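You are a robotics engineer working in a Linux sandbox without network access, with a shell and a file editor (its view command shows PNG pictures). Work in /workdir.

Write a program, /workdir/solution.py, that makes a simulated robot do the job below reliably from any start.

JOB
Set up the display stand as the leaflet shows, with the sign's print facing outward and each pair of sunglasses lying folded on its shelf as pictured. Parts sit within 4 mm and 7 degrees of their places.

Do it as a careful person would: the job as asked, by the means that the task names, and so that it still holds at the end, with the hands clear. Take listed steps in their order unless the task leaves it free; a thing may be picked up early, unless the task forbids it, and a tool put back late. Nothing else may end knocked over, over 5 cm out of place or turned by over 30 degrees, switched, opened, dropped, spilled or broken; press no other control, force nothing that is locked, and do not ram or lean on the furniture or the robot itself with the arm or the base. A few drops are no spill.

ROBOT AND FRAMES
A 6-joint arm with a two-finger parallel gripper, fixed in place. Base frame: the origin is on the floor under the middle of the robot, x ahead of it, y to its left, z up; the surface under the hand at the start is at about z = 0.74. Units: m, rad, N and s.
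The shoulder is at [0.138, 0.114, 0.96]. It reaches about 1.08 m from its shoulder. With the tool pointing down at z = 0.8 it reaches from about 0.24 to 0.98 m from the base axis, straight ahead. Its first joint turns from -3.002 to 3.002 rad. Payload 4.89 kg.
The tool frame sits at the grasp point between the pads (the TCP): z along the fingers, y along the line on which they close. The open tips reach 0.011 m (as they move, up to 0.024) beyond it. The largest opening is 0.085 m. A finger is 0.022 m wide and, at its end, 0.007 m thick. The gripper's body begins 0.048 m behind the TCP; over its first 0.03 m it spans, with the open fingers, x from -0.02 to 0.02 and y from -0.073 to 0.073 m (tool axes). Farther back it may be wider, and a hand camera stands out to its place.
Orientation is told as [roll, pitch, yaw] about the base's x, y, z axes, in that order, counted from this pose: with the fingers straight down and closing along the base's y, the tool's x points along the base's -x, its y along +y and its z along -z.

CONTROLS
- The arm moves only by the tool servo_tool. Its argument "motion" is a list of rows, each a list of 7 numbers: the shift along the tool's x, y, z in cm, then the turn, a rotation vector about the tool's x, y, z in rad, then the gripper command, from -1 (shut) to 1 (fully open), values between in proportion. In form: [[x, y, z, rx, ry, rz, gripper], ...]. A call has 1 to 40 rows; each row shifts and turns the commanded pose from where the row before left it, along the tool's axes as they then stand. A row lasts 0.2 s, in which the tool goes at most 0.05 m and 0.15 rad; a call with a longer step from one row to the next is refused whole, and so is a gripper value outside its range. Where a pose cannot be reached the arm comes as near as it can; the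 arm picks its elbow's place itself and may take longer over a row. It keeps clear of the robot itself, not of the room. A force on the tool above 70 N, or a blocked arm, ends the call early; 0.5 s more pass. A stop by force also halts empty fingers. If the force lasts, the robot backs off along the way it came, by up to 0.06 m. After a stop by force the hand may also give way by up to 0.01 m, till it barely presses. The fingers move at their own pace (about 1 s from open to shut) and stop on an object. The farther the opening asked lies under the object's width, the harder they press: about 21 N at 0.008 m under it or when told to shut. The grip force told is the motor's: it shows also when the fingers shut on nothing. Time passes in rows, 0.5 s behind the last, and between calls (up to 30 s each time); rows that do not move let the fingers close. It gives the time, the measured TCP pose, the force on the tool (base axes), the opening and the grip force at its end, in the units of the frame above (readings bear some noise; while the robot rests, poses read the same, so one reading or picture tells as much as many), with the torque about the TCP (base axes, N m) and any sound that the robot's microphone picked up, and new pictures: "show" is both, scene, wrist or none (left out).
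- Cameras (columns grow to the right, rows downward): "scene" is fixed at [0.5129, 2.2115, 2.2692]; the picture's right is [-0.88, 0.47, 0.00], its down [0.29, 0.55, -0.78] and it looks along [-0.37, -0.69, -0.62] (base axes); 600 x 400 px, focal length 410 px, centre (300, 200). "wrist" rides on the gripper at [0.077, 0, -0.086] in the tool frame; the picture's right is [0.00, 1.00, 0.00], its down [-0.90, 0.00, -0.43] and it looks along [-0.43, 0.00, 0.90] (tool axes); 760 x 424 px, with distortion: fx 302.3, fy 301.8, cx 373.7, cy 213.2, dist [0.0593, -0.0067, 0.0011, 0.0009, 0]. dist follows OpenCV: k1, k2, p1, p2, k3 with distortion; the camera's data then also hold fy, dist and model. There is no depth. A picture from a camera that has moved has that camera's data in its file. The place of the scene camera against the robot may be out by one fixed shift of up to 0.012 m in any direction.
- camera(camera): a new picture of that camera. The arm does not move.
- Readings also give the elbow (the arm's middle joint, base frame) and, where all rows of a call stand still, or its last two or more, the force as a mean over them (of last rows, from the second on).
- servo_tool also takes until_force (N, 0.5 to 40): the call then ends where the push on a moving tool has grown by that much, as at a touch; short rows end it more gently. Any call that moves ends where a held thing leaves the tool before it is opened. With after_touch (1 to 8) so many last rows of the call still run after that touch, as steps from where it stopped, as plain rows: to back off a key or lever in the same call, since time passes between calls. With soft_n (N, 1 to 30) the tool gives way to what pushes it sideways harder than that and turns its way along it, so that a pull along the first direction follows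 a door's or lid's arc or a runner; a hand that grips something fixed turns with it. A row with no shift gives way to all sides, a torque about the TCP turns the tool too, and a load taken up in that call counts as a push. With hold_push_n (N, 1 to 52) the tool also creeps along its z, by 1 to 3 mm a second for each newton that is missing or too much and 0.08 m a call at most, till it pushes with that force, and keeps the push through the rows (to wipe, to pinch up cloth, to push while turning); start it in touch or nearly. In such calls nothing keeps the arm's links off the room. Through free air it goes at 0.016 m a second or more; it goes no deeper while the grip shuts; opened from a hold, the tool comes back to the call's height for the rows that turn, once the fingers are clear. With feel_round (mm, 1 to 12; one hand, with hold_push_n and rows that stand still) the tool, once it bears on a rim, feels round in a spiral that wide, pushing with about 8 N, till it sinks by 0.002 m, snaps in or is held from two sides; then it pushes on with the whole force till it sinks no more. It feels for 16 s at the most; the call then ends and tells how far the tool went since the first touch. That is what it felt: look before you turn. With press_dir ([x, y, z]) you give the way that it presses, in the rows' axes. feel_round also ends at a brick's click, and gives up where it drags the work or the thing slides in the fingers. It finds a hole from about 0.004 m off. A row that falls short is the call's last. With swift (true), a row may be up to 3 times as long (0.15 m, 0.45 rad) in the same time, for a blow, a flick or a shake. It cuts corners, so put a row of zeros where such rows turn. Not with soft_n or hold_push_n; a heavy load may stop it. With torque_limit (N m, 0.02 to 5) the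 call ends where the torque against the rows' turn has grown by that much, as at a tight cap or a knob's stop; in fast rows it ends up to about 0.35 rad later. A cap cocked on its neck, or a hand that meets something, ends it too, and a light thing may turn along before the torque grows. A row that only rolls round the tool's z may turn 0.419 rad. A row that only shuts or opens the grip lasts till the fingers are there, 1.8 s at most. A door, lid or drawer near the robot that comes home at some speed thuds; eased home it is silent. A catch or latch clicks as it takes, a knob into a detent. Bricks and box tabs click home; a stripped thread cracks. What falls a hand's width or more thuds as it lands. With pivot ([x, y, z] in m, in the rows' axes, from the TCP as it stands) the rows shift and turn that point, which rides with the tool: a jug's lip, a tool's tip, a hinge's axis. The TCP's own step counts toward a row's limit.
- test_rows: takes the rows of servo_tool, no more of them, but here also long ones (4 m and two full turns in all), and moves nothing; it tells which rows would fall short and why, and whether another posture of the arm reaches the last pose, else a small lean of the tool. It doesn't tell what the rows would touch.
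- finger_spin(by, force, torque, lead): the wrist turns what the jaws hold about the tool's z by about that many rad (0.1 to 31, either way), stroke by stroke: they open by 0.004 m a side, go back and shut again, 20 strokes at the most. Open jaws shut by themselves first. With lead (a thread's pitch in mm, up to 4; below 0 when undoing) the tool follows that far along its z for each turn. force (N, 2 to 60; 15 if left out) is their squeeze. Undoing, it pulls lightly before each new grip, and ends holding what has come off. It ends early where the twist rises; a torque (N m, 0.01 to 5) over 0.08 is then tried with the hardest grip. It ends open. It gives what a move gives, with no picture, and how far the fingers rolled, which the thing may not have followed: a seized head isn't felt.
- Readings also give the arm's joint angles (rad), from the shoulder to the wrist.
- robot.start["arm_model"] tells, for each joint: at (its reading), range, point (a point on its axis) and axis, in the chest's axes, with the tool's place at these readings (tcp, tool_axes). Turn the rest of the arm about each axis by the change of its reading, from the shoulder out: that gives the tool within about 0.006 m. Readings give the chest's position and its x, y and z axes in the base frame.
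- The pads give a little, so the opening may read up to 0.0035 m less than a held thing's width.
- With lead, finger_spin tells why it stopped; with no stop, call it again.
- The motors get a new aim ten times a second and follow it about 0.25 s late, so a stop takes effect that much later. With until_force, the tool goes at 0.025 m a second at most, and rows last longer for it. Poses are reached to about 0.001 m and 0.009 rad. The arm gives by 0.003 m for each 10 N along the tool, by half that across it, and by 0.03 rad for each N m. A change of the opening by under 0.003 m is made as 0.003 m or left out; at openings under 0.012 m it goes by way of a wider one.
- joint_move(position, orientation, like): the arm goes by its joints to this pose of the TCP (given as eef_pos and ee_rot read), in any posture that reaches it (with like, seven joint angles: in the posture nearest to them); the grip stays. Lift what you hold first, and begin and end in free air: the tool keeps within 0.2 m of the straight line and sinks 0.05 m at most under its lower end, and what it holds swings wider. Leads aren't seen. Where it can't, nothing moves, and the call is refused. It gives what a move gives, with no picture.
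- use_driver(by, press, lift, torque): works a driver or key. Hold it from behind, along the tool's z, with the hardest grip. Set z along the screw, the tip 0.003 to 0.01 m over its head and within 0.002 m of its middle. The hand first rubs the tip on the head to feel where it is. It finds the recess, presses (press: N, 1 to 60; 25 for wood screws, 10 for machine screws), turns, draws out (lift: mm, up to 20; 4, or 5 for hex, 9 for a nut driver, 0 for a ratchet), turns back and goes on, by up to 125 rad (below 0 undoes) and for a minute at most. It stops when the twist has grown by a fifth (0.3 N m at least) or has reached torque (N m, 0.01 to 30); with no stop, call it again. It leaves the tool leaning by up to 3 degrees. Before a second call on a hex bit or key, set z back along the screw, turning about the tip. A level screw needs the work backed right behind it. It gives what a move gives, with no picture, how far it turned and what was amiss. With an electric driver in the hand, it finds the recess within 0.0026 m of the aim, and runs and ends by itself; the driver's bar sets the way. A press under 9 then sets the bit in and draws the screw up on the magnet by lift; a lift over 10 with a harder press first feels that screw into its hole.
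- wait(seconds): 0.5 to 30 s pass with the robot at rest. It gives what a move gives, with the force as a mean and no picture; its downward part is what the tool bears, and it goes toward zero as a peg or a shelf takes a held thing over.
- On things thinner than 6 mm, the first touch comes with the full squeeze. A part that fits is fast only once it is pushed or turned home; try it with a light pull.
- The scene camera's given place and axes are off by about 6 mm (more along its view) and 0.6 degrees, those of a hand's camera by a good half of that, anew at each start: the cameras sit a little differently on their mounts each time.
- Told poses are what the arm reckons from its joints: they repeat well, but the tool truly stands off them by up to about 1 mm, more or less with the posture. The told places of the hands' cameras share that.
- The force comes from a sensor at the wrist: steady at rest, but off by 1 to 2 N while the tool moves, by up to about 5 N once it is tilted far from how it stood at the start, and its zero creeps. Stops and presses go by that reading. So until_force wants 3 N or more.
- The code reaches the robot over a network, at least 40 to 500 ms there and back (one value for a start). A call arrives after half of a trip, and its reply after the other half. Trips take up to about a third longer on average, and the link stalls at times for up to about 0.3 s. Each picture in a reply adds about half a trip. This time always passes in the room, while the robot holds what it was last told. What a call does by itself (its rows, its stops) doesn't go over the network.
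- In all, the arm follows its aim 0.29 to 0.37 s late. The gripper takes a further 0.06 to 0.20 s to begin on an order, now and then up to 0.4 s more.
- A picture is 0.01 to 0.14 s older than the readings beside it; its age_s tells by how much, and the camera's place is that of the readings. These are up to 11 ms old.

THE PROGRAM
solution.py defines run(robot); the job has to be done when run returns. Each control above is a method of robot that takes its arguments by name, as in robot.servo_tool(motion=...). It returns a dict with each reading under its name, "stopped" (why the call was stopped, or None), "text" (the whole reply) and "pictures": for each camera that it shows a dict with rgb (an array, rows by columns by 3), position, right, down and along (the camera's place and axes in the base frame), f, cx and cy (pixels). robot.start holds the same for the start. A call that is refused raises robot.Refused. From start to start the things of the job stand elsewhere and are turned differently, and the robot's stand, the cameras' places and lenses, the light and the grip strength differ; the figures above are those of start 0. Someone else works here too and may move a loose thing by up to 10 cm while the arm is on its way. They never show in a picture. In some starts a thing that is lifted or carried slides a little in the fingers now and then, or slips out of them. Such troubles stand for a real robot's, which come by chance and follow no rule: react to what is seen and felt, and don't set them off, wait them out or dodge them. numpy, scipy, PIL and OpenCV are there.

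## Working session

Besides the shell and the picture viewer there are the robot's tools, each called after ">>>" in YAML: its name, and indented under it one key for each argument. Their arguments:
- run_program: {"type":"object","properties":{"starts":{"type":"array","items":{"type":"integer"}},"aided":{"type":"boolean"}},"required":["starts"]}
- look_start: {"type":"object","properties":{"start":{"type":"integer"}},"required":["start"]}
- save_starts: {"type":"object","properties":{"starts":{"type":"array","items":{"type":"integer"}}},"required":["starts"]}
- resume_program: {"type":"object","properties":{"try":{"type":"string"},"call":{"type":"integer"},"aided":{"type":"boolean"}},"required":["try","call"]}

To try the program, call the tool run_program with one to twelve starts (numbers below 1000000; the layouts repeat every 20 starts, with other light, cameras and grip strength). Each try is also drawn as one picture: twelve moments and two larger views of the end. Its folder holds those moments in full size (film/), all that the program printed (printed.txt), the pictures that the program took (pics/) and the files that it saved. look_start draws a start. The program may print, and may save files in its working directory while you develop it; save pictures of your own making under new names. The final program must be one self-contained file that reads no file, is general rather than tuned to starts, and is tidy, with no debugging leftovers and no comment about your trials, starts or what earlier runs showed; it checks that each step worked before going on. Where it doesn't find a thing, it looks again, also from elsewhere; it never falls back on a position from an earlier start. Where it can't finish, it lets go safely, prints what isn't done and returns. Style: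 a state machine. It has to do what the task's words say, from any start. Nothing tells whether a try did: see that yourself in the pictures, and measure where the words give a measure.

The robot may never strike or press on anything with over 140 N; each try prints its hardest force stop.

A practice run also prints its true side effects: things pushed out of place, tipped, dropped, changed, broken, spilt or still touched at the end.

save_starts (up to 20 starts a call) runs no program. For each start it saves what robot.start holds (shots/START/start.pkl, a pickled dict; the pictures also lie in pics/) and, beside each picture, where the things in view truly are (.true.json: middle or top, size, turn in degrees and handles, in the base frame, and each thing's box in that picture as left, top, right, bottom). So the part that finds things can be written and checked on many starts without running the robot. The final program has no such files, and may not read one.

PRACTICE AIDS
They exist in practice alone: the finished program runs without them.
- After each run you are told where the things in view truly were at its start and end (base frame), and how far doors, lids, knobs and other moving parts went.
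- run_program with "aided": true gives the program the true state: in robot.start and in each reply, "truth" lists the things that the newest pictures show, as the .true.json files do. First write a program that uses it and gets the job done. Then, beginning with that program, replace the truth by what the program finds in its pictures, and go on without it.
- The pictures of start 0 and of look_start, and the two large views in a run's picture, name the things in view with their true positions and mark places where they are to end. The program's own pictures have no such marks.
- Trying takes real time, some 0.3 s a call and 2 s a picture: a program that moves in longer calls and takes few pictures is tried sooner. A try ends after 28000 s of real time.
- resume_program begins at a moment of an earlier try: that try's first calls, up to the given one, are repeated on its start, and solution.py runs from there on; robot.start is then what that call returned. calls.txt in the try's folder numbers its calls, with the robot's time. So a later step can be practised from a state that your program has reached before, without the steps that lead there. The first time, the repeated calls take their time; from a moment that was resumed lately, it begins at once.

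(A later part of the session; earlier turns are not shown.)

```bash
cd /workdir && cat src/c_models.py
```

```text
# ---------------------------------------------------------------- the parts

TABLE = 0.74
TRAY_FLOOR = 0.745
BASE_TOP = 0.768


def spots(xs, ys, zs):
    """A grid of points, from millimetres."""
    return np.array([[x, y, z] for x in xs for y in ys for z in zs], float) * MM


def loop_edges(corners, step, hollow=False, shade=ANY):
    """The upper edge of a wall that runs anticlockwise through the corners (millimetres)."""
    corners = np.asarray(corners, float) * MM
    points, ways = [], []
    for a, b in zip(corners, np.roll(corners, -1, 0)):
        count = max(1, round(np.linalg.norm(b - a) / step))
        points += [a + (b - a) * (i + 0.5) / count for i in range(count)]
        ways += [unit(b - a)] * count
    return Edges(points, ways, UP, unit(np.cross(ways, UP)) * (-1 if hollow else 1), shade)


def rounded(corners):
    """A closed line with twice the corners, on a smooth curve through the given ones."""
    ahead, beyond, behind = (np.roll(corners, step, 0) for step in (-1, -2, 1))
    return np.stack([corners, (9 * (corners + ahead) - beyond - behind) / 16], 1).reshape(-1, 3)


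def oblong(x, y, z, length, width, radius=0):
    """Corners of a level oblong, which may be rounded."""
    corners = []
    for quarter, (i, j) in enumerate(((1, 1), (-1, 1), (-1, -1), (1, -1))):
        for angle in (np.linspace(0, 1, 4 if radius else 1) + quarter) * np.pi / 2:
            corners.append([x + i * (length / 2 - radius) + radius * np.cos(angle),
                            y + j * (width / 2 - radius) + radius * np.sin(angle), z])
    return corners


def box_edges(box, counts, shade=ANY, bevel=0.0):
    """The outline of a block, with so many points on each edge along x, y and z; its upright ends may be bevelled."""
    parts, size = [], box.high - box.low
    for axis, count in enumerate(counts):
        a, b = (axis + 1) % 3, (axis + 2) % 3
        for i in (-1, 1):
            for j in (-1, 1):
                points = np.tile((box.low + box.high) / 2, (count, 1))
                points[:, axis] += np.linspace(-1, 1, count) * max(size[axis] / 2 - 2 * MM, 0.5 * MM)
                points[:, [a, b]] += (size[[a, b]] - bevel * (axis != 2)) * [i / 2, j / 2]
                parts.append(Edges(points, np.eye(3)[axis], i * np.eye(3)[a], j * np.eye(3)[b], shade, True))
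    return sum(parts[1:], parts[0]).at(box.pose)


def bar(start, end, width, thickness):
    """A flat bar between two points (millimetres)."""
    way, length = unit(end - start), np.linalg.norm(end - start)
    across = unit(np.cross(UP, way))
    pose = frame(start * MM, np.stack([way, across, np.cross(way, across)], 1))
    return block((0, length), (-width / 2, width / 2), (-thickness / 2, thickness / 2)).at(pose)


class Grip:
    """A way to take a part: the tool's pose in the part's frame, and the openings before, on and after it.

    A grip on a fallen part does not lead to the seat: the part is set down on the table, at the roll with which it
    lands. With a pivot it lands on that far edge first, and is then laid over it like a page.
    """

    def __init__(self, tips, rot, openings, cost=0.0, lands=None, pivot=None):
        self.opening, self.width, self.release = np.array(openings) * MM
        self.pose = frame(np.array(tips) * MM - rot[:, 2] * tip_reach(self.width), rot)
        self.cost, self.lands, self.pivot = cost, lands, pivot

    def squared(self, hold):
        """A part's pose in the tool's frame after the pads have centred it and turned it flat against them."""
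        pitch = rotvec(hold[:3, :3] @ self.pose[:3, :3])[1]
        rot = turn(y=pitch) @ self.pose[:3, :3].T
        return frame(carry(hold, self.pose[:3, 3]) * [1, 0, 1] - rot @ self.pose[:3, 3], rot)

    def landing(self, rest, hold):
        """The tool's poses that leave the part in this rest. Over a pivot, the part swivels between the pads."""
        if self.pivot is None:
            return [rest @ inverse(hold)]
        edge = carry(rest, np.array(self.pivot) * MM)
        axis, raised = unit(np.cross(rest[:3, 3] - edge, UP)), edge[2] - TABLE
        pinch, steep, poses = [-8 * MM, 0, tip_reach(self.width) - 3 * MM], 72 * DEG, []
        for angle in np.linspace(steep, raised / abs(self.pivot[0] * MM) + 3 * DEG, 9):
            tool = shifted(swung(rest, edge, axis * angle), -UP * raised) @ inverse(hold)
            swivel = tool[:3, 1] * np.sign(tool[:3, 1] @ axis) * 1.4 * (steep - angle)
            poses.append(swung(tool, carry(tool, pinch), swivel))
        return poses


def from_above(count):
    return [turn(z=2 * np.pi * i / count) @ FINGERS_DOWN for i in range(count)]


def aslant(corner, up, side, tilt=50):
    """Fingertips and axes of a hand that leans to one side, camera uppermost, with its pads' lowest corner there."""
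    sine, cosine = np.sin(tilt * DEG), np.cos(tilt * DEG)
    x, z = np.array([[sine, -cosine], [-cosine, -sine]]) @ [up, side]
    return np.add(corner, 11 * x), np.stack([x, np.cross(z, x), z], 1)


def pinches(site, up, along, depth, openings, lands, banks=(0, -15, 15, -30, 30)):
    """Grips that fetch a part out of a tight place: across one site on it, with the hand leaning every way."""
    grips = []
    for end, tilt, bank in product((1, -1), (0, 25, 50), banks):
        tips, rot = aslant(np.multiply(up, -depth), up, np.multiply(along, end), tilt)
        spin = turn(*np.multiply(along, bank * DEG))
        grips.append(Grip(site + spin @ tips, spin @ rot, openings, 6 + tilt / 50 + abs(bank) / 10, lands))
    return grips


class Fall:
    """A way in which a part may come to lie, rolled about its x. On its edge, it can be tipped upright.

    Screens are the boxes with which the part hides its own edges, and par is the share of the rest that stand out.
    """

    play = (4, 4, 3, 7, 4, 7)
    proof = 0.45

    def __init__(self, roll, marks, edges, grips, screens=(), on_edge=False, par=1.0):
        self.roll, self.lean, self.on_edge, self.par = roll, turn(x=roll * DEG), on_edge, par
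        self.marks, self.edges, self.grips, self.screens = marks, edges, grips, screens


class Part:
    """A thing on the table. Its frame lies in its middle, with z up as it stands in the display.

    It rides with its holder, which is the hand, the base, or None while it lies loose. Twins counts the turns about
    z that leave it the same, and depth is how far it sinks into its seat. Marks are the cues to search for, and
    rests the poses in which it is laid out. Play is how far a loose one may lie off the pose found, along,
    across and up, and slack how far a held one may lie off its grip, in the tool's axes (millimetres and degrees).
    Proof is the share of its edges that a close picture has to confirm.
    """

    twins = 1
    depth = 0
    proof = 0.6
    roll = 0
    lean = np.eye(3)
    on_edge = False
    par = 1.0
    play = (4, 4, 2, 0, 0, 8)
    slack = (0.6, 0.5, 0.6, 0.5, 0.6, 0.6)
    falls = screens = ()
    support = tray = holder = local = last = None

    @property
    def pose(self):
        return self.local if self.holder is None else self.holder.pose @ self.local

    def put(self, pose, holder=None):
        """Notes where the part is; None if that is not known."""
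        self.holder, self.local = holder, pose if holder is None else inverse(holder.pose) @ pose
        self.last = self.last if pose is None else pose

    def solids(self):
        return [] if self.local is None else [box.at(self.pose) for box in self.boxes]

    def heights(self, pose):
        """The heights of its lowest and highest corners in this pose."""
        corners = np.concatenate([carry(pose, box.corners()) for box in self.boxes])
        return corners[:, 2].min(), corners[:, 2].max()

    def alike(self, pose):
        """The poses in which the part looks as it does in this one."""
        return [pose @ frame(rot=turn(z=2 * np.pi * i / self.twins)) for i in range(self.twins)]

    def way(self, pose):
        """The marks, edges, play and grips for this pose: the part's own while it is upright, else a fall's."""
        return max([self, *self.falls], key=lambda way: pose[2, :3] @ way.lean[2])

    def lying(self, floor, span, step, lean=np.eye(3)):
        """Its poses on a floor, at some lean and turned about the vertical in steps (degrees)."""
        height = floor - self.heights(frame(rot=lean))[0]
        return [frame(UP * height, turn(z=angle * DEG) @ lean) for angle in np.arange(0, span, step)]

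    def corrected(self, pose, views):
        """The pose, with what the outline alone leaves open."""
        return pose


class Base(Part):
    name = "base"
    HOLES = {"short": (-56, -50), "medium": (56, 4), "tall": (-56, 58)}
    SLOT = (66, -62)
    TOP = 14

    def __init__(self):
        self.boxes = [block((-110, 110), (-90, 90), (-14, 14))]
        self.edges = loop_edges(oblong(0, 0, self.TOP, 219.5, 179.5, 12), 12 * MM)
        self.edges += loop_edges(oblong(*self.SLOT, self.TOP, 71.5, 6.2), 6 * MM, True, BRIGHTER)
        for hole in self.HOLES.values():
            self.edges += loop_edges(oblong(*hole, self.TOP, 13, 13), 4 * MM, True, BRIGHTER)
        around = np.concatenate([spots((-122, 122), range(-75, 76, 30), [-6]),
                                 spots(range(-90, 91, 30), (-102, 102), [-6])])
        holes = np.concatenate([spots([x], [y], [self.TOP]) for x, y in self.HOLES.values()]
                               + [spots((40, 66, 92), [self.SLOT[1]], [self.TOP])])
        self.marks = [("walnut", spots((-100, -70, -30, 10, 40, 70, 100), (-80, -30, 25, 80), [self.TOP])),
                      ("not walnut", around), ("dark", holes)]
        self.rests = self.lying(TABLE, 360, 4)


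class Leaflet(Part):
    """The leaflet is a tent card; its frame lies in the middle of the front's lower edge."""

    name = "leaflet"

    def __init__(self):
        lean = frame(rot=turn(x=-26.8 * DEG))
        self.boxes = [block((-212, 212), (-2, 30), (0, 297)).at(lean), block((-212, 212), (110, 200), (0, 240))]
        rows = [*range(0, 100, 9), 297]
        self.strips = [block((-212, 212), (0, 2), span).at(lean) for span in zip(rows, rows[1:])]
        page = loop_edges(oblong(0, 148.5, 0, 420, 297), 12 * MM, shade=BRIGHTER)
        self.edges = page.at(lean @ frame(rot=turn(x=np.pi / 2)))
        margin = np.concatenate([spots(range(-200, 201, 40), [0], [8]), spots((-202, 202), [0], range(30, 151, 30))])
        self.marks = [("white", carry(lean, margin)), ("not white", spots(range(-200, 201, 40), [-12], [0])),
                      ("not white", carry(lean, spots((-224, 224), [0], range(0, 121, 30))))]
        self.rests = [frame(UP * TABLE, turn(z=angle * DEG)) for angle in range(0, 360, 3)]


class Tray(Part):
    """Its frame lies on the table under its middle; fittings are the blocks that stand in it."""

    def __init__(self, fittings):
        self.edges = box_edges(block((-125, 125), (-135, 135), (0, 11)), (25, 27, 0), YELLOWER)
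        rims = [block((121 * side, 125 * side), (-135, 135), (0, 11)) for side in (1, -1)]
        rims += [block((-125, 125), (131 * side, 135 * side), (0, 11)) for side in (1, -1)]
        self.boxes = [block((-125, 125), (-135, 135), (0, 5))] + rims + fittings


class PostTray(Tray):
    name = "post tray"
    HOLDERS = {"short": (-95, -83), "medium": (-95, 0), "tall": (-95, 83)}

    def __init__(self):
        holders = [block((x - 12, x + 12), (y - 12, y + 12), (5, 23)) for x, y in self.HOLDERS.values()]
        rails = [block((x - 3, x + 3), (y - 15, y + 15), (5, 20)) for x in (-25, 85) for y in (-83, 0, 83)]
        super().__init__(holders + rails)


class SampleTray(Tray):
    name = "sample tray"
    HOLDER = (95, 0)

    def __init__(self):
        super().__init__([block((87, 103), (-40, 40), (5, 19))])


class Post(Part):
    twins = 4
    depth = 20 * MM
    proof = 0.45

    def __init__(self, base, tray, size, length):
        self.name, self.support, self.tray, self.top = size + " post", base, tray, length / 2
        top = self.top
        self.place = frame(np.array([*base.HOLES[size], base.TOP + top]) * MM - UP * self.depth)
        self.home = frame(np.array([*tray.HOLDERS[size], 5 + top]) * MM)
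        self.boxes = [block((-6, 6), (-6, 6), (-top, top))]
        self.edges = box_edges(self.boxes[0], (6, 6, 8 + length // 20), YELLOWER, 0.7 * MM)
        self.marks = [("yellow", spots([0], [0], np.linspace(24 - top, top - 3, 6))),
                      ("yellow", spots([0], [0], (top - 11, top - 3))),
                      ("not yellow", spots([0], [0], (top + 18, top + 26))),
                      ("not yellow", spots((-14, 14), (-14, 14), (top - 4, 24 - top)))]
        self.rests = self.lying(TRAY_FLOOR, 90, 30)
        openings = 44, 12, 34
        self.grips = [Grip((0, 0, max(top - 33, 27 - top)), rot, openings) for rot in from_above(4)]
        marks = [("yellow", spots([0], [3], np.linspace(3 - top, top - 3, 8))),
                 ("yellow", spots([0], [3], (4 - top, top - 4))),
                 ("not yellow", spots([0], [0], (-top - 10, top + 10))),
                 ("not yellow", spots((-16, 16), [0], (5 - top, 0, top - 5)))]
        grips = [Grip(*aslant((0, y, z * end), (0, 1, 0), UP * end, tilt), (opening, 12, 34), cost + more, roll)
                 for end, upright in ((1, 0), (-1, 180))
                 for y, opening, more in ((-4, 34, 0), (-4, 22, 0.5), (-1, 34, 1), (-1, 22, 1.5))
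                 for z, tilt, cost, roll in ((0, 50, 0, upright), (top / 2, 50, 1, upright),
                                             (0, 0, 5, 90), (top - 4, 0, 6, 90))]
        grips += [Grip(*aslant((3 * side, -3, 0), LEFT, AHEAD * side, 0), np.add((16, 0, 16), length), 6, 90)
                  for side in (1, -1) if (length + 16) * MM < MAX_OPENING]
        self.falls = [Fall(90, marks, box_edges(self.boxes[0], (4, 4, 8 + length // 10)), grips)]

    def seat(self):
        return self.support.pose @ self.place

    def corrected(self, pose, views):
        """The pose, turned as its holder is while it stands in the tray, or as the pads will roll it while it lies."""
        if slant(pose) > 45 * DEG:
            across = unit(np.cross(UP, pose[:3, 2]))
            return frame(pose[:3, 3], np.stack([across, np.cross(pose[:3, 2], across), pose[:3, 2]], 1))
        if self.tray.pose is None or gap(pose, self.tray.pose @ self.home)[0] > 8 * MM:
            return pose
        return frame(pose[:3, 3], self.tray.pose[:3, :3])


class Sign(Part):
    """The print is on the upper half of the face towards -y."""

    name = "sign"
    depth = 20 * MM
    slack = (0.8, 0.5, 0.6, 0.5, 1, 1.5)

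    def __init__(self, base, tray):
        self.support, self.tray = base, tray
        self.place = frame(np.array([*base.SLOT, base.TOP + 31]) * MM - UP * self.depth)
        self.home = frame(np.array([*tray.HOLDER, 36]) * MM, turn(z=np.pi / 2))
        self.boxes = [block((-35, 35), (-2.5, 2.5), (-31, 31))]
        dark, glossy = (box_edges(self.boxes[0], (14, 2, 14), shade) for shade in (DARKER, ANY))
        top = dark.points[:, 2] > 30 * MM
        self.edges = dark.only(~top) + glossy.only(top)
        face = spots((-28, -14, 0, 14, 28), [0], (-10, 2, 14, 26))
        self.marks = [("black", face), ("black", face), ("not black", spots((-47, 47), [0], (-10, 10, 28))),
                      ("not black", spots((-25, 0, 25), (-30, 30), (-10, 28)))]
        self.rests = self.lying(TRAY_FLOOR, 180, 7.5)
        openings = 85, 70, 82
        self.grips = [Grip((0, 0, 1), turn(z=side * np.pi / 2) @ FINGERS_DOWN, openings, cost)
                      for side, cost in ((1, 0), (-1, 1))]
        around = np.concatenate([spots((-42, 42), [0], (-24, 0, 24)), spots((-28, 0, 28), [0], (-38, 38))])
        marks = [("black", spots((-30, -15, 0, 15, 30), [0], (-26, -13, 0, 13, 26))), ("not black", around)]
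        grips = [Grip(*aslant((0, 9 * side, 9), -UP, LEFT * side, tilt), openings, cost, lands)
                 for side, tilt, cost, lands in ((-1, 50, 0, -90), (1, 50, 9, 90), (-1, 0, 5, 180), (1, 0, 5, 180))]
        self.falls = [Fall(180, [(cue, -points) for cue, points in self.marks], self.edges, grips)]
        for side in (-1, 1):
            up, roll = np.array([0, side, 0]), 90 * side
            ends = (1,) if side < 0 else (1, -1)
            grips = [Grip(*aslant(-2 * up + UP * z * end, up, UP * end), (78, 70, 82), z / 15, 90 - 90 * end)
                     for end in ends for z in (0, 15)]
            grips += [Grip(*aslant(-2 * up + along * offset, up, along, 0), (width + 8, width, width + 12), 5, roll)
                      for along, width in ((UP, 70), (-UP, 70), (AHEAD, 62), (-AHEAD, 62))
                      for offset in (-10, 11, 32)]
            self.falls.append(Fall(roll, marks, glossy, grips))

    def seat(self):
        return self.support.pose @ self.place

    def corrected(self, pose, views):
        """The pose, or that half turn of it which has the print where the views show fine bright lines."""
        poses = [pose @ frame(rot=np.diag(signs)) for signs in ((1, 1, 1), (-1, -1, 1), (-1, 1, -1), (1, -1, -1))]
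        votes = [0.005 * way[2, 2] + 0.05 * (way is poses[0]) for way in poses]
        for number, way in enumerate(poses):
            lines = [carry(way, spots(range(-26, 27, 2), [-2.5], rows)) for rows in ((19, 17, 15), (-4, -6, -8))]
            for view in views:
                seen = view.sees(lines[0], view.load) & view.sees(lines[1], view.load)
                if unit(view.eye - way[:3, 3]) @ way[:3, 1] < -0.2 and seen.mean() > 0.3:
                    ink, blank = (view.sample(view.cue("print"), view.project(line[seen])[None]).mean()
                                  for line in lines)
                    votes[number] += np.clip(ink - blank - 0.2, -0.2, 0.4)
        return poses[int(np.argmax(votes))]


class Shelf(Part):
    twins = 2
    depth = 14 * MM
    play = (4, 4, 3, 5, 3, 8)

    def __init__(self, post):
        self.name, self.support = "shelf for the " + post.name, post
        self.boxes = [block((-79, 79), (-24, 24), (4, 11)), block((-9, 9), (-9, 9), (-11, 4))]
        self.edges = outline = box_edges(self.boxes[0], (18, 9, 1), WHITER)
        for end in (1, -1):
            rim_foot = spots([77 * end], np.linspace(-19, 19, 12), [7.8])
            self.edges += Edges(rim_foot, (0, 1, 0), (-end, 0, -0.4), -UP, DARKER)
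        self.mouth = loop_edges(oblong(0, 0, 11, 12.6, 12.6), 3 * MM, True, BRIGHTER).at(frame(rot=turn(x=np.pi)))
        self.marks = [("white", spots((-70, -45, -15, 15, 45, 70), (-16, 0, 16), [11])),
                      ("not white", spots((-88, 88), (-16, 0, 16), [11])),
                      ("not white", spots(range(-70, 71, 28), (-33, 33), [11]))]
        self.rests = self.lying(TRAY_FLOOR, 180, 4)
        self.grips = [Grip((x, 0, z), rot, (opening, 48, 62), abs(x) / 30 + cost)
                      for rot in from_above(2) for x in (0, -20, 20, -40, 40)
                      for z, opening, cost in ((-3, 66, 0), (-3, 57, 0.3), (2, 56, 0.8), (5.5, 56, 1.1))]
        self.grips += [Grip(*aslant((x * end, 0, z), UP, (end, 0, 0), tilt), (opening, 48, 62), 4 + tilt / 50, 0)
                       for end in (1, -1) for z, opening in ((0, 62), (3, 55))
                       for x, tilt in ((74, 0), (-52, 0), (66, 25), (30, 25), (-30, 25), (66, 50), (30, 50), (-30, 50))]
        grips = [Grip(*aslant((x * end, 0, 10), -UP, (end, 0, 0), tilt), (opening, 48, 66), cost, roll, pivot)
                 for end in (1, -1) for opening in (62, 56)
                 for x, tilt, cost, roll, pivot in ((58, 50, 0, 0, (-79 * end, 0, 4)), (45, 0, 5, 180, None),
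                                                    (-23, 0, 5, 180, None))]
        grips += pinches(UP * -4, -UP, AHEAD, 4, (30, 18, 34), 180) + pinches(UP * -4, -UP, LEFT, 4, (30, 18, 34), 180)
        self.falls = [Fall(180, self.marks, outline + self.mouth, grips)]
        for side in (1, -1):
            grips = [grip for x in (-62, -35, 35, 62) for grip in pinches(
                (x, 24 * side, 7.5), LEFT * side, AHEAD, 11, (38, 7, 38), 45 * side, (0, -15, 15))]
            self.falls.append(Fall(45 * side, self.marks, outline, grips, on_edge=True))

    def seat(self):
        post = self.support
        return frame(carry(post.pose, UP * (post.top - 4) * MM), post.support.pose[:3, :3])

    def corrected(self, pose, views):
        """The pose, or the plate turned over in its place, by whether the socket's mouth shows on top."""
        down, up = sorted((pose, pose @ frame(UP * 15 * MM, turn(x=np.pi))), key=lambda way: way[2, 2])
        mouth = fit_pose(self.mouth, down, views, (2, 2, 2, 0, 0, 0))
        return down if mouth.quality > 0.5 else up if mouth.shown > 0.7 else pose


class Glasses(Part):
    """Folded, lenses up, the brow towards +y. A model is the outline of one lens, the height of the middle over the
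    floor with lenses up and with lenses down, and the bend and the width of an arm."""

    SLIM = ([[63.0, 1.0, 0.4], [63.4, 9.1, 2.8], [57.9, 16.0, 5.8], [45.8, 18.2, 7.4], [36.0, 18.3, 8.6],
             [26.7, 17.1, 8.4], [16.8, 14.4, 8.0], [10.3, 8.5, 6.2], [10.7, 1.0, 3.9], [13.8, -5.5, 2.0],
             [17.9, -11.9, -0.1], [25.4, -17.1, -2.2], [36.0, -18.1, -3.0], [46.9, -17.5, -3.8],
             [58.0, -14.6, -4.2], [62.3, -6.8, -2.2]], 18, 4.6, (31, 9.5), 5.5)
    BOLD = ([[59.5, 1.0, 2.3], [60.2, 8.2, 4.2], [56.3, 14.5, 6.9], [45.1, 16.3, 9.3], [36.0, 16.5, 10.6],
             [27.3, 15.9, 10.8], [17.8, 13.9, 10.7], [9.9, 8.6, 8.9], [9.2, 1.0, 6.6], [12.4, -5.9, 4.2],
             [16.4, -13.0, 2.0], [24.3, -18.7, -0.2], [36.0, -18.9, -0.3], [47.6, -18.5, -2.2],
             [55.8, -13.2, -1.6], [58.2, -5.6, 0.5]], 20, 6.5, (35, 6.5), 8)
    SHADES = {"yellow": (0.55, 0.35, -0.75, 0), "teal": (-0.8, 0.45, 0.45, 0), "pink": (0.85, -0.5, -0.05, 0)}
    FORWARD = 4.0
    RAKE = 19
    play = (4, 4, 3, 4, 3, 8)
    slack = (1.5, 1.5, 1.5, 3, 3, 2)

    def __init__(self, shelf, colour, model):
        lens, self.below, front, bend, width = model
        self.name, self.support, shade = colour + " sunglasses", shelf, self.SHADES[colour]
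        self.boxes = [block((-72, 72), (-20, 20), (-self.below, -5.5)),
                      block((-72, 72), (-21, 21), (-3, front)).at(frame(rot=turn(x=self.RAKE * DEG)))]
        lens = rounded(np.array(lens))
        left, right = (loop_edges(outline, 10 * MM, True, shade) for outline in (lens, (lens * [-1, 1, 1])[::-1]))
        self.edges = lenses = left + right
        rim = (lenses.points - lenses.others * 1.5 * MM)[::4]
        self.marks = [(colour, np.concatenate([rim, spots((-68, 68), [13], [0]), spots([0], [7], [8])])),
                      ("dark", (lenses.points + lenses.others * 7 * MM)[::4]),
                      ("not " + colour, spots((-36, 36), [0], [4]))]
        self.rests = self.lying(TRAY_FLOOR, 360, 5)
        self.grips = [Grip((x, 0, z - self.below), rot, (60, 41, 56), float(x * rot[0, 0] < 0) + cost)
                      for x in (-36, 36) for rot in from_above(2) for z, cost in ((7, 0), (15, 4))]
        self.grips += [Grip(*aslant((x * end, 0, 7 - self.below), UP, (end, 0, 0), tilt), (opening, 41, 56), 5, 0)
                       for end in (1, -1) for opening in (56, 49)
                       for x, tilt in ((47, 0), (-25, 0), (40, 25), (-32, 25), (34, 50))]
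        for x in (-38, 38):
            self.grips += pinches((x, 0, front - 3), UP, AHEAD, 8, (52, 41, 56), 0, (15, 30))
        self.grips += pinches((0, 3, front), UP, AHEAD, 8, (36, 17, 36), 0)

        raked = turn(x=self.RAKE * DEG)
        normal = raked[:, 2]
        backs = Edges(lenses.points - UP * 3 * MM, lenses.ways, -UP, lenses.others, shade)
        arms = []
        for side, height in ((1, 1), (-1, 6)):
            corners = np.array([[69, 15, 9 + height / 3], [-bend[0], bend[1], height], [-66, -11, 2]])
            corners = corners * [side, 1, 1] - UP * self.below
            arms += [bar(start, end, width, 3) for start, end in zip(corners, corners[1:])]
        along = np.concatenate([carry(arm.pose, np.linspace(0, arm.high * [1, 0, 0], 4)) for arm in arms])
        around = np.concatenate([spots((-84, 84), [0], [-5]), spots((-45, 0, 45), (-30, 30), (-26, 16))])
        marks = [("near " + colour, along), ("near " + colour, rim), ("not " + colour, around)]
        prone = 180 - self.RAKE
        face = normal * (front - 1)
        grips = [Grip(*aslant(face + (x * end, 0, 0), -normal, (end, 0, 0), tilt), (opening, 43, 60), *rest)
                 for end in (1, -1) for opening, more in ((58, 0), (50, 1))
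                 for x, tilt, *rest in ((45, 50, more, 0, (-72 * end, 0, -12)), (47, 0, 5 + more, prone),
                                        (-25, 0, 5 + more, prone))]
        for x in (-22, 0, 22):
            grips += pinches((x, bend[1] + 1.5, 4 - self.below), -normal, AHEAD, 7, (26, width + 1.5, 30), prone)
        self.falls = [Fall(prone, marks, backs, grips, [arm.grown(1.5 * MM) for arm in arms])]

        inward, shade = unit(np.cross(normal, lenses.ways)), BLUER if colour == "teal" else shade
        edges = [box_edges(arm, (round(arm.high[0] / 0.008), 0, 0), shade) for arm in arms]
        for face, points in ((normal, lenses.points), (-normal, lenses.points - normal * 3.5 * MM)):
            edges += [Edges(points, lenses.ways, face, inward, shade),
                      Edges(points - inward * 3.5 * MM, lenses.ways, face, -inward, shade, True)]
        screens = [block((17 * side, 55 * side), (-14, 14), (front - 4, front - 3)).at(frame(rot=raked))
                   for side in (1, -1)]
        for roll, up in ((65, raked[:, 1]), (-88, -raked[:, 1])):
            grips = [grip for x in (-45, -28, 28, 45)
                     for grip in pinches((x, 0, front - 3) + 17 * up, up, AHEAD, 8, (18, 4.5, 22), roll)]
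            self.falls.append(Fall(roll, marks, sum(edges[1:], edges[0]), grips, screens, on_edge=True, par=0.7))

    def seat(self):
        level = frame(self.support.pose[:3, 3], self.support.seat()[:3, :3])
        return level @ frame(np.array([0, -self.FORWARD, 8 + self.below]) * MM)
```

```bash
cd /workdir && cat src/d_arm.py && sed -n 1,330p src/e_job.py
```

```text
# ---------------------------------------------------------------- the arm

SHOULDER = np.array([0.06, 0.0, 0.96])
PAN_LIMIT = -1.84
WRIST_RANGE = 2.95
FULL_STRETCH = 0.8
BODY_RADIUS = 0.15


def wrist(pose):
    """The first joint's angle at a tool pose, and the middles of the wrist's joints, from the forearm on."""
    last = carry(pose, -UP * 0.242)
    pan = heading(last - SHOULDER) - np.arcsin(min(1.0, 0.134 / np.hypot(*(last - SHOULDER)[:2])))
    side = np.array([-np.sin(pan), np.cos(pan), 0])
    middle = last - 0.1 * unit(np.cross(pose[:3, 2], side))
    return pan, np.array([middle - 0.134 * side, middle, last])


def posture(pose):
    """The first and the last joint's angle at a tool pose, and how far upper arm and forearm stretch for it."""
    pan, (first, middle, last) = wrist(pose)
    link = last - middle
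    return pan, np.arctan2(pose[:3, 1] @ link, -pose[:3, 0] @ link), np.linalg.norm(first - SHOULDER)


def tool_angles(pose):
    """Roll, pitch and yaw of a tool pose, the yaw counted on the side that the wrist can reach."""
    angles = Rotation.from_matrix(pose[:3, :3] @ FINGERS_DOWN).as_euler("xyz")
    pan, twist, _ = posture(pose)
    angles[2] = pan - twist + wrap(angles[2] - pan + twist)
    return angles


def between(start, end, shares):
    """Tool poses at these shares of the straight way from one pose to another."""
    first, last = tool_angles(start), tool_angles(end)
    return [frame(start[:3, 3] + (end - start)[:3, 3] * share,
                  Rotation.from_euler("xyz", first + (last - first) * share).as_matrix() @ FINGERS_DOWN)
            for share in shares]


def viewpoint(target, distance, yaw, tilt):
    """The tool pose from which the camera looks at a point, tilted so far from straight down."""
    rot = turn(z=yaw) @ turn(y=25.4 * DEG - tilt) @ FINGERS_DOWN
    return frame(target - rot @ carry(CAMERA_MOUNT, UP * distance), rot)


class Arm:
    """Moves the tool. Rows add up on the commanded pose, which the rounded readings only scatter about."""

    def __init__(self, robot):
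        self.robot, self.reading = robot, robot.start
        self.camera = Camera()
        self.command = 1.0
        self.aim, self.samples = self.pose, 1
        self.keep_within([], [np.zeros(2)], 2.0)

    @property
    def pose(self):
        return tool_pose(self.reading)

    @property
    def opening(self):
        return min(self.reading["grip_width"], MAX_OPENING)

    @property
    def weight(self):
        return -self.reading["ft_force"][2]

    def keep_within(self, places, middles, radius):
        """Takes it that walls may stand anywhere outside these places and the circles round these middles."""
        angles = np.arange(0, 360, 15) * DEG
        circle = radius * np.stack([np.cos(angles), np.sin(angles)], 1)
        self.walls = ConvexHull(np.concatenate([*places, *(middle + circle for middle in middles)])).equations

    def confined(self, pose):
        """The pose, drawn away from the robot's body, from the walls and from full stretch as far as needed."""
        for _ in range(6):
            pan, _, stretch = posture(pose)
            points = np.concatenate([wrist(pose)[1], carry(pose, [[0, 0, 0], [0.04, 0, -0.1]])])
            depths = (points[:, :2] @ self.walls[:, :2].T + self.walls[:, 2]).max(0) + 0.1
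            if pan > PAN_LIMIT and stretch < FULL_STRETCH and depths.max() < 0:
                break
            pose = shifted(pose, -max(0.0, depths.max()) * np.array([*self.walls[depths.argmax(), :2], 0]))
            pose = shifted(pose, -max(0.0, stretch - FULL_STRETCH) * unit(pose[:3, 3] * [1, 1, 0]))
            pose = swung(pose, SHOULDER, UP * max(0.0, PAN_LIMIT - pan))
        return pose

    def send(self, rows, **options):
        """Runs rows of shifts (m) and turns; tells whether they ran to their end."""
        for first in range(0, len(rows), 40):
            some = np.array(rows[first:first + 40], float)
            motion = [[*(row[:3] * 100).tolist(), *row[3:].tolist(), self.command] for row in some]
            self.reading = self.robot.servo_tool(motion=motion, **options)
            for row in some:
                self.aim = self.aim @ frame(row[:3], turn(*row[3:]))
            done = not self.reading["stopped"] and "out of reach" not in self.reading["text"]
            distance, angle = gap(self.aim, self.pose)
            if not done or distance > 3 * MM or angle > 1.2 * DEG:
                self.aim, self.samples = self.pose, 1
            elif some.any():
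                self.samples = min(self.samples + 1, 4)
                off = inverse(self.aim) @ self.pose
                self.aim = self.aim @ frame(off[:3, 3] / self.samples, turn(*rotvec(off[:3, :3]) / self.samples))
            if not done:
                return False
        return True

    def move(self, *poses, speed=0.2, **options):
        """Goes through the poses in straight lines, easing in and out of each."""
        rows, here = [], self.aim
        for pose in poses:
            eighths = between(here, pose, np.linspace(0, 1, 9))
            distance, angle = 8 * np.max([gap(a, b) for a, b in zip(eighths, eighths[1:])], 0)
            steps = max(distance / (0.2 * speed), angle / 0.14)
            pace = np.ones(max(1, int(np.ceil(steps))))
            if steps > 1 and speed > 0.05:
                pace = np.concatenate([[0.3, 0.7], pace[1:], [0.7, 0.3]])
            for ahead in map(self.confined, between(here, pose, np.cumsum(pace) / pace.sum())):
                count = int(np.max(np.divide(gap(here, ahead), (0.046, 0.145)))) + 1
                for there in between(here, ahead, np.arange(1, count + 1) / count):
                    step = inverse(here) @ there
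                    rows.append([*step[:3, 3], *rotvec(step[:3, :3])])
                    here = there
        return self.send(rows, **options)

    def rise(self, height, speed=0.1, **options):
        return self.move(shifted(self.aim, UP * height), speed=speed, **options)

    def set_opening(self, width):
        command = float(np.clip(2 * width / MAX_OPENING - 1, -1, 1))
        if command != self.command:
            self.command = command
            self.send([np.zeros(6)])

    def look(self, load):
        self.send([np.zeros(6)], show="wrist")
        return View(self.camera, self.reading, load)
# ---------------------------------------------------------------- the job

class Hand:
    """The room that the hand takes at some opening, as points in the tool's frame."""

    def __init__(self, opening):
        self.fingers = np.concatenate([box.skin(5 * MM) for box in finger_boxes(opening) + [knuckle_box(opening)]])
        self.body = np.concatenate([box.skin(12 * MM) for box in BODY_BOXES])


def clearance(points, solids):
    """How far the points keep from the solids and the table."""
    near = [box for box in solids if box.distance(points[::1 + len(points) // 300]).min() < 0.08]
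    return min([points[:, 2].min() - TABLE] + [box.distance(points).min() for box in near])


class Job:
    """The state machine: each state is a method that gives the next one."""

    def __init__(self, robot):
        self.arm = Arm(robot)
        self.base, self.leaflet = Base(), Leaflet()
        self.trays = [PostTray(), SampleTray()]
        self.posts = [Post(self.base, self.trays[0], size, length)
                      for size, length in (("short", 50), ("medium", 85), ("tall", 120))]
        self.sign = Sign(self.base, self.trays[1])
        self.shelves = [Shelf(post) for post in self.posts]
        self.glasses = [Glasses(shelf, colour, model) for shelf, colour, model in zip(
            self.shelves, ("yellow", "teal", "pink"), (Glasses.SLIM, Glasses.BOLD, Glasses.SLIM))]
        self.parts = self.posts + [self.sign] + self.shelves + self.glasses
        self.part = self.grip = self.twin = self.hold = self.unladen = self.clearings = None
        self.views, self.snags = [], []
        self.tries, self.hands = Counter(), {}

    def run(self):
        state = self.find_base
        while state:
            try:
                state = state()
            except self.arm.robot.Refused:
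                state = self.give_up if self.may_try("refused", 1) else None

    # ------------------------------------------------------------ book-keeping

    def may_try(self, step, limit):
        """Counts a try of a step for the present part, and tells whether it is within the limit."""
        self.tries[step, self.part] += 1
        return self.tries[step, self.part] <= limit

    def hand(self, opening):
        key = round(opening / MM)
        if key not in self.hands:
            self.hands[key] = Hand(key * MM)
        return self.hands[key]

    def solids(self, *but):
        things = [self.base, self.leaflet] + self.trays + self.parts
        return [box for thing in things if thing not in but for box in thing.solids()]

    def columns(self, *but):
        """What is in the way of something that comes down from above."""
        return [box.column() for box in self.solids(self.leaflet, *but)] + self.leaflet.solids()

    def mounted(self):
        return [part for part in self.parts if part.holder is self.base]

    def due(self):
        """The part of the leaflet's next step."""
        return next((part for part in self.parts if part.holder is not self.base), None)

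    def held(self):
        return next((part for part in self.parts if part.holder is self.arm), None)

    def load(self):
        """The held part's boxes in the tool's frame."""
        part = self.held()
        return [box.at(part.local) for box in part.boxes] if part else []

    def holding(self):
        """Whether the fingers stand at the part's width; a rough grip will do for setting it aside."""
        grip, opening = self.grip, self.arm.opening
        if grip.lands is None:
            return -3.5 * MM < opening - grip.width < 2.5 * MM
        return 0.3 * grip.width < opening < grip.opening - 3 * MM

    def goal(self):
        return self.part.alike(self.part.seat())[self.twin]

    def seated(self, part, slack=1.0):
        """Whether a part lies in its place."""
        if part.pose is None or part.support is not self.base and part.support.holder is not self.base:
            return False
        gaps = [gap(part.pose, seat) for seat in part.alike(part.seat())]
        return any(distance < 3 * MM * slack and angle < 5 * DEG * slack for distance, angle in gaps)

    # ------------------------------------------------------------ planning and moving

    def bulk(self):
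        """Points all over the hand and its load, in the tool's frame."""
        hand = self.hand(self.arm.opening)
        load = [box.grown(5 * MM).skin(6 * MM) for box in self.load()]
        return np.concatenate([hand.fingers[::3], hand.body] + load)

    def travel(self, target, speed=0.2):
        """Goes to a pose, up and over whatever is in the way."""
        start, points, solids = self.arm.aim, self.bulk(), self.solids(self.held())
        height = max(start[2, 3], target[2, 3])
        while True:
            rise, over = (shifted(pose, UP * (height - pose[2, 3])) for pose in (start, target))
            swept = [carry(self.arm.confined(pose), points) for pose in between(rise, over, np.linspace(0, 1, 14))]
            room = min(min(clearance(some, solids), some[:, 2].min() - BASE_TOP) for some in swept)
            if height > 1.15 or room > 0.012:
                break
            height += 0.01
        corners = [pose for pose in (rise, over) if min(gap(pose, start)[0], gap(pose, target)[0]) > 2 * MM]
        return self.arm.move(*corners, target, speed=speed)

    def cost(self, pose, opening, columns):
        """How awkward it is to come straight down to a tool pose; from 20 on it cannot be done."""
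        hand, twist, lean, joints = self.hand(opening), posture(pose)[1], np.pi - slant(pose), wrist(pose)[1]
        if (abs(twist) > WRIST_RANGE - 0.5 * lean or lean > 68 * DEG or self.arm.confined(pose) is not pose
                or np.linalg.norm(joints[:, :2], axis=1).min() < BODY_RADIUS or clearance(joints, columns) < 0.06):
            return 100.0
        room = min(clearance(carry(pose, hand.fingers), columns), clearance(carry(pose, hand.body), columns) - 4 * MM)
        return np.interp(room / MM, (-20, -2.5, 0, 5), (60, 20, 3, 0)) + 0.2 * abs(twist)

    def plan(self, part, pose, *but):
        """The cost of the best grip on a part in this pose, that grip, and the seat's twin that goes with it."""
        around, beside = self.columns(part, *but) + self.snags, self.columns(part, part.support, *but)
        way, best = part.way(pose), (np.inf, None, 0)
        for grip in sorted(way.grips, key=lambda grip: grip.cost):
            if grip.cost >= best[0]:
                break
            no_headway = 4 * min(self.tries["put aside", part], 2) * (grip.lands == way.roll)
            cost, places = grip.cost + no_headway + self.cost(pose @ grip.pose, grip.opening, around), [0]
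            if cost < best[0] and grip.lands is None and part is self.due():
                places = [self.cost(seat @ grip.pose, grip.release, beside) for seat in part.alike(part.seat())]
            if cost + min(places) < best[0]:
                best = cost + min(places), grip, int(np.argmin(places))
        return best

    def neighbours(self):
        """The loose shelves and sunglasses round the place where the part last was, the nearest first."""
        distances = {other: gap(other.pose, self.part.last)[0] for other in self.shelves + self.glasses
                     if other is not self.part and other.holder is None and other.pose is not None}
        return [other for other in sorted(distances, key=distances.get) if distances[other] < 0.16]

    def blocker(self, cost):
        """The neighbour that does most to make the part's best grip so costly, if any."""
        part, near = self.part, self.neighbours()
        costs = [self.plan(part, part.pose, other)[0] + 0.2 * self.plan(other, other.pose)[0] for other in near]
        return near[np.argmin(costs)] if near and min(costs) < cost - 3 else None

    def in_the_open(self, part):
        """Whether a part lies on the table or a tray, with room all round to fall over."""
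        lowest = part.heights(part.pose)[0]
        points = np.concatenate([box.grown(0.035).skin(0.01) for box in part.solids()])
        points = points[points[:, 2] > lowest + 4 * MM]
        return lowest < TRAY_FLOOR + 4 * MM and clearance(points, self.columns(part)) > 0

    def way_out(self):
        """The shortest level shift that brings the held part out from under whatever hangs over it."""
        load = np.concatenate([box.grown(-MM).skin(6 * MM) for box in self.part.solids()])
        fingers = carry(self.arm.pose, self.hand(self.arm.opening).fingers)
        solids = self.solids(self.part, self.leaflet)
        over = [box.column() for box in solids if box.corners()[:, 2].min() > load[:, 2].mean()]
        ways = [turn(z=angle * DEG)[:, 0] for angle in range(0, 360, 15)] if clearance(load, over) < 0 else []
        tight = min(0.0, clearance(load, solids)) - MM
        for distance in np.arange(0.008, 0.15, 0.008):
            ways = [way for way in ways if clearance(fingers + way * distance, solids) > 0
                    and clearance(load + way * distance, solids) > tight]
            for way in ways:
                if clearance(load + way * distance, over) > 3 * MM:
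                    return way * distance
        return np.zeros(3)

    def plan_landing(self):
        """A rest for the held part on a bare patch of the table, where it is easy to leave and to take again."""
        part, grip, solids = self.part, self.grip, self.columns(self.part)
        places, room = self.clearings
        room = np.min([room] + [box.distance(places) for box in solids], 0)
        far = np.maximum(np.abs(np.linalg.norm(places[:, :2], axis=1) - 0.6) - 0.14, 0)
        far += 0.6 * np.maximum(np.abs(heading(places.T)) - 65 * DEG, 0)
        flaws = 100 * (0.12 - np.minimum(room, 0.12)) + 50 * far + 3 * np.linalg.norm(places - part.pose[:3, 3], axis=1)
        best, choice = np.inf, None
        for _ in range(10):
            place, flaw = places[flaws.argmin()], flaws.min()
            if flaw > best - 3:
                break
            flaws[np.linalg.norm(places - place, axis=1) < 0.08] += 100
            for rest in part.lying(TABLE, 360, 20, turn(x=(grip.lands or 0) * DEG)):
                rest = shifted(rest, place * [1, 1, 0])
                cost = flaw + max(self.cost(pose, grip.release, solids) for pose in grip.landing(rest, part.local)[::4])
                if cost < best:
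                    best, choice = min((best, choice), (cost + self.plan(part, rest)[0], rest), key=lambda c: c[0])
        return choice

    def set_down(self):
        """Leaves the held part on a bare patch of the table."""
        arm, part = self.arm, self.part
        rest = self.plan_landing()
        path = self.grip.landing(rest, part.local)
        note("landing", part, extra=(np.round(rest[:3, 3], 3), self.grip.lands, len(path)))
        self.travel(shifted(path[0], UP * 0.035), speed=0.15)
        if self.holding():
            arm.move(shifted(path[0], -UP * 0.015), speed=0.012, until_force=3.5)
            note("landed", part, extra=(np.round((arm.pose - path[0])[2, 3] / MM, 1), arm.reading["ft_force"]))
        if self.holding() and len(path) > 1:
            offsets = np.linspace(arm.pose[2, 3] - path[0][2, 3], 0, len(path))
            arm.move(*[shifted(pose, UP * up) for pose, up in zip(path, offsets)][1:], speed=0.025, until_force=15)
            note("laid", part, extra=arm.reading["text"])
        part.put(part.pose if not self.holding() else rest)
        arm.set_opening(self.grip.release)
        arm.rise(0.05, speed=0.05)

    # ------------------------------------------------------------ looking

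    def look(self):
        return self.arm.look(self.load())

    def view_from(self, pose):
        """A picture from this pose, or from as near it as the hand has room and reach."""
        points, solids = self.bulk(), self.solids(self.held())
        pose = self.arm.confined(pose)
        while clearance(carry(pose, points), solids) < 8 * MM and pose[2, 3] < 1.15:
            pose = self.arm.confined(shifted(pose, UP * 0.01))
        self.travel(pose)
        return self.look()

    def overlook(self, side, radius):
        """A picture from high over a place on the table."""
        return self.view_from(viewpoint(turn(z=side) @ [radius, 0, TABLE], 0.49, side, 15 * DEG))

    def sweep(self):
        """Pictures of the table on both sides of the base."""
        sides = heading(self.base.pose[:3, 3]) + np.linspace(-40, 40, 7) * DEG
        return [self.overlook(side, radius) for side, radius in zip(sides, (0.68, 0.57) * 4)]

    def look_round(self, spot, distance=0.32):
        """Pictures of one place from four sides."""
        return [self.view_from(viewpoint(spot, distance, heading(spot) + yaw * DEG, tilt * DEG))
                for yaw, tilt in ((80, 22), (0, 25), (0, 0), (-80, 22))]

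    def refit(self, part, views, leeway, pose=None, **options):
        """Fits a part; others may hide its edges, and so may the block that a post or the sign stands in."""
        pose, held = part.pose if pose is None else pose, part.holder is self.arm
        blocks = [box.grown(1.5 * MM) for box in self.solids(part, self.base, self.leaflet, self.held(), *self.trays)]
        if part.tray and not held and slant(pose) < 20 * DEG:
            foot, grounds = np.array([*pose[:2, 3], TRAY_FLOOR]), self.base.solids() + part.tray.solids()
            if part.tray.pose is None or min(box.distance(foot) for box in grounds) < MM:
                blocks.append(Box([-0.06, -0.06, 0], [0.06, 0.06, BASE_TOP + MM], frame(foot * [1, 1, 0])))
        way = part if held else part.way(pose)
        fit = fit_pose(way.edges, pose, views, leeway, blocks, way.screens, held=held, **options)
        fit.quality, fit.latest = min(fit.quality / way.par, 1), min(fit.latest / way.par, 1)
        return fit

    def refit_loose(self, part, views, pose=None, share=1.0):
        """Fits a loose part with a share of its play; it is taken to lie flat unless it plainly leans."""
        pose = part.pose if pose is None else pose
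        way = part.way(pose)
        leans = pose[2, :3] @ way.lean[2] < np.cos(3 * DEG)
        play = np.maximum(way.play, leans * np.array([0, 0, 3, 5, 5, 0])) * share
        rolls = (0, -30, 30) if part in self.posts and way is not part else (0,)
        fit = max((self.refit(part, views, play, pose @ frame(rot=turn(z=roll * DEG)), axes=pose[:3, :3] @ way.lean.T)
                   for roll in rolls), key=lambda fit: fit.quality)
        lean = np.cross(fit.pose[:3, :3] @ way.lean[2], UP)
        if 0.01 * DEG < np.linalg.norm(lean) < 10 * DEG:
            flat = self.refit(part, views, play * (0.5, 0.5, 0.5, 0, 0, 0.5), swung(fit.pose, fit.pose[:3, 3], lean))
            fit = flat if np.linalg.norm(lean) < 3 * DEG or flat.quality > fit.quality - 0.08 else fit
        fit.pose = part.corrected(min(part.alike(fit.pose), key=lambda twin: gap(pose, twin)[1]), views)
        return fit

    def refit_held(self, view):
        """Finds how the part lies between the fingers; it is taken to have slid only where the picture says so.

        A post shows too few ends for that, so its slide is left to the touch on the base.
        """
        part, tool = self.part, self.arm.pose
        options = {"axes": tool[:3, :3], "about": carry(tool, UP * 5 * MM)}
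        fit = self.refit(part, [view], part.slack, tool @ self.hold, **options)
        note("held", part, fit, tool, old=tool @ self.hold)
        if fit.quality < 0.8 and part not in self.posts:
            slim = part is self.sign
            starts = [shifted(tool @ frame(rot=turn(y=pitch * DEG)) @ self.hold, -UP * drop * MM)
                      for drop in (0, 10, 20) for pitch in ((0,) if slim else (0, -10, 10, -20, 20))]
            leeway = np.maximum(part.slack, (0, 0, 5, 0, 0, 0) if slim else (3, 0, 5, 0, 6, 0))
            slid = max((self.refit(part, [view], leeway, pose, **options) for pose in starts), key=lambda f: f.quality)
            note("  wide", part, slid, tool, old=tool @ self.hold)
            if slid.quality > max(fit.quality + 0.15, 0.7):
                fit, self.hold = slid, inverse(tool) @ slid.pose
        if fit.quality > 0.5:
            part.put(fit.pose, self.arm)
        return fit.quality > part.proof - 0.1

    def refit_stand(self, views, pose=None, leeway=(3, 3, 0.3, 0, 0, 2)):
        """Fits the base together with what is mounted on it."""
        base, mounted = self.base, self.mounted()
        edges = sum((part.edges.at(part.local) for part in mounted), base.edges)
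        own = [box.at(part.local) for part in mounted for box in part.boxes[:1 if part in self.glasses else None]]
        own = [box.grown(-0.7 * MM) for box in own + base.boxes]
        blocks = [box.grown(2 * MM) for box in self.solids(base, self.leaflet, self.held(), *self.trays, *mounted)]
        for edges in (edges, base.edges):
            fit = fit_pose(edges, base.pose if pose is None else pose, views, leeway, blocks, own)
            note("stand", base, fit)
            if fit.quality > (0.5 if gap(fit.pose, base.pose)[0] < 2 * MM else 0.65):
                base.put(fit.pose)
                return True
        return False

    def locate_stand(self, views):
        """Fits the stand where it was, or else where these views show it."""
        if self.refit_stand(views):
            return True
        marks = self.base.marks + [(part.marks[0][0], carry(part.local, part.marks[0][1])) for part in self.mounted()]
        places = Chart(views, self.base.pose[:3, 3], 0.2, 4 * MM).search(marks, self.base.rests, 4)
        return any(self.refit_stand(views, pose, (6, 6, 0.5, 0, 0, 4)) for _, pose in places)

    def locate_tray(self, tray, views):
        """Fits a tray where it was, or else round a part that stands in it."""
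        fit = Fit(None) if tray.pose is None else self.refit(tray, views, (2, 2, 0.3, 0, 0, 1))
        for part in self.parts:
            doubted = fit.quality < 0.6 and (tray.pose is None or fit.shown > 0.3)
            if doubted and part.tray is tray and part.holder is None and part.pose is not None:
                place = part.pose[:3, 3] * [1, 1, 0] + UP * (TABLE + part.home[2, 3])
                poses = [frame(place, turn(z=angle * DEG)) @ inverse(part.home) for angle in range(0, 360, 10)]
                fit = max((self.refit(tray, views[:7], (2, 2, 0.3, 0, 0, 3), pose, about=place) for pose in poses),
                          key=lambda fit: fit.quality * min(fit.shown, 0.5))
                note("found", tray, fit)
        if fit.quality >= 0.6 and fit.shown > 0.15:
            tray.put(fit.pose)
```

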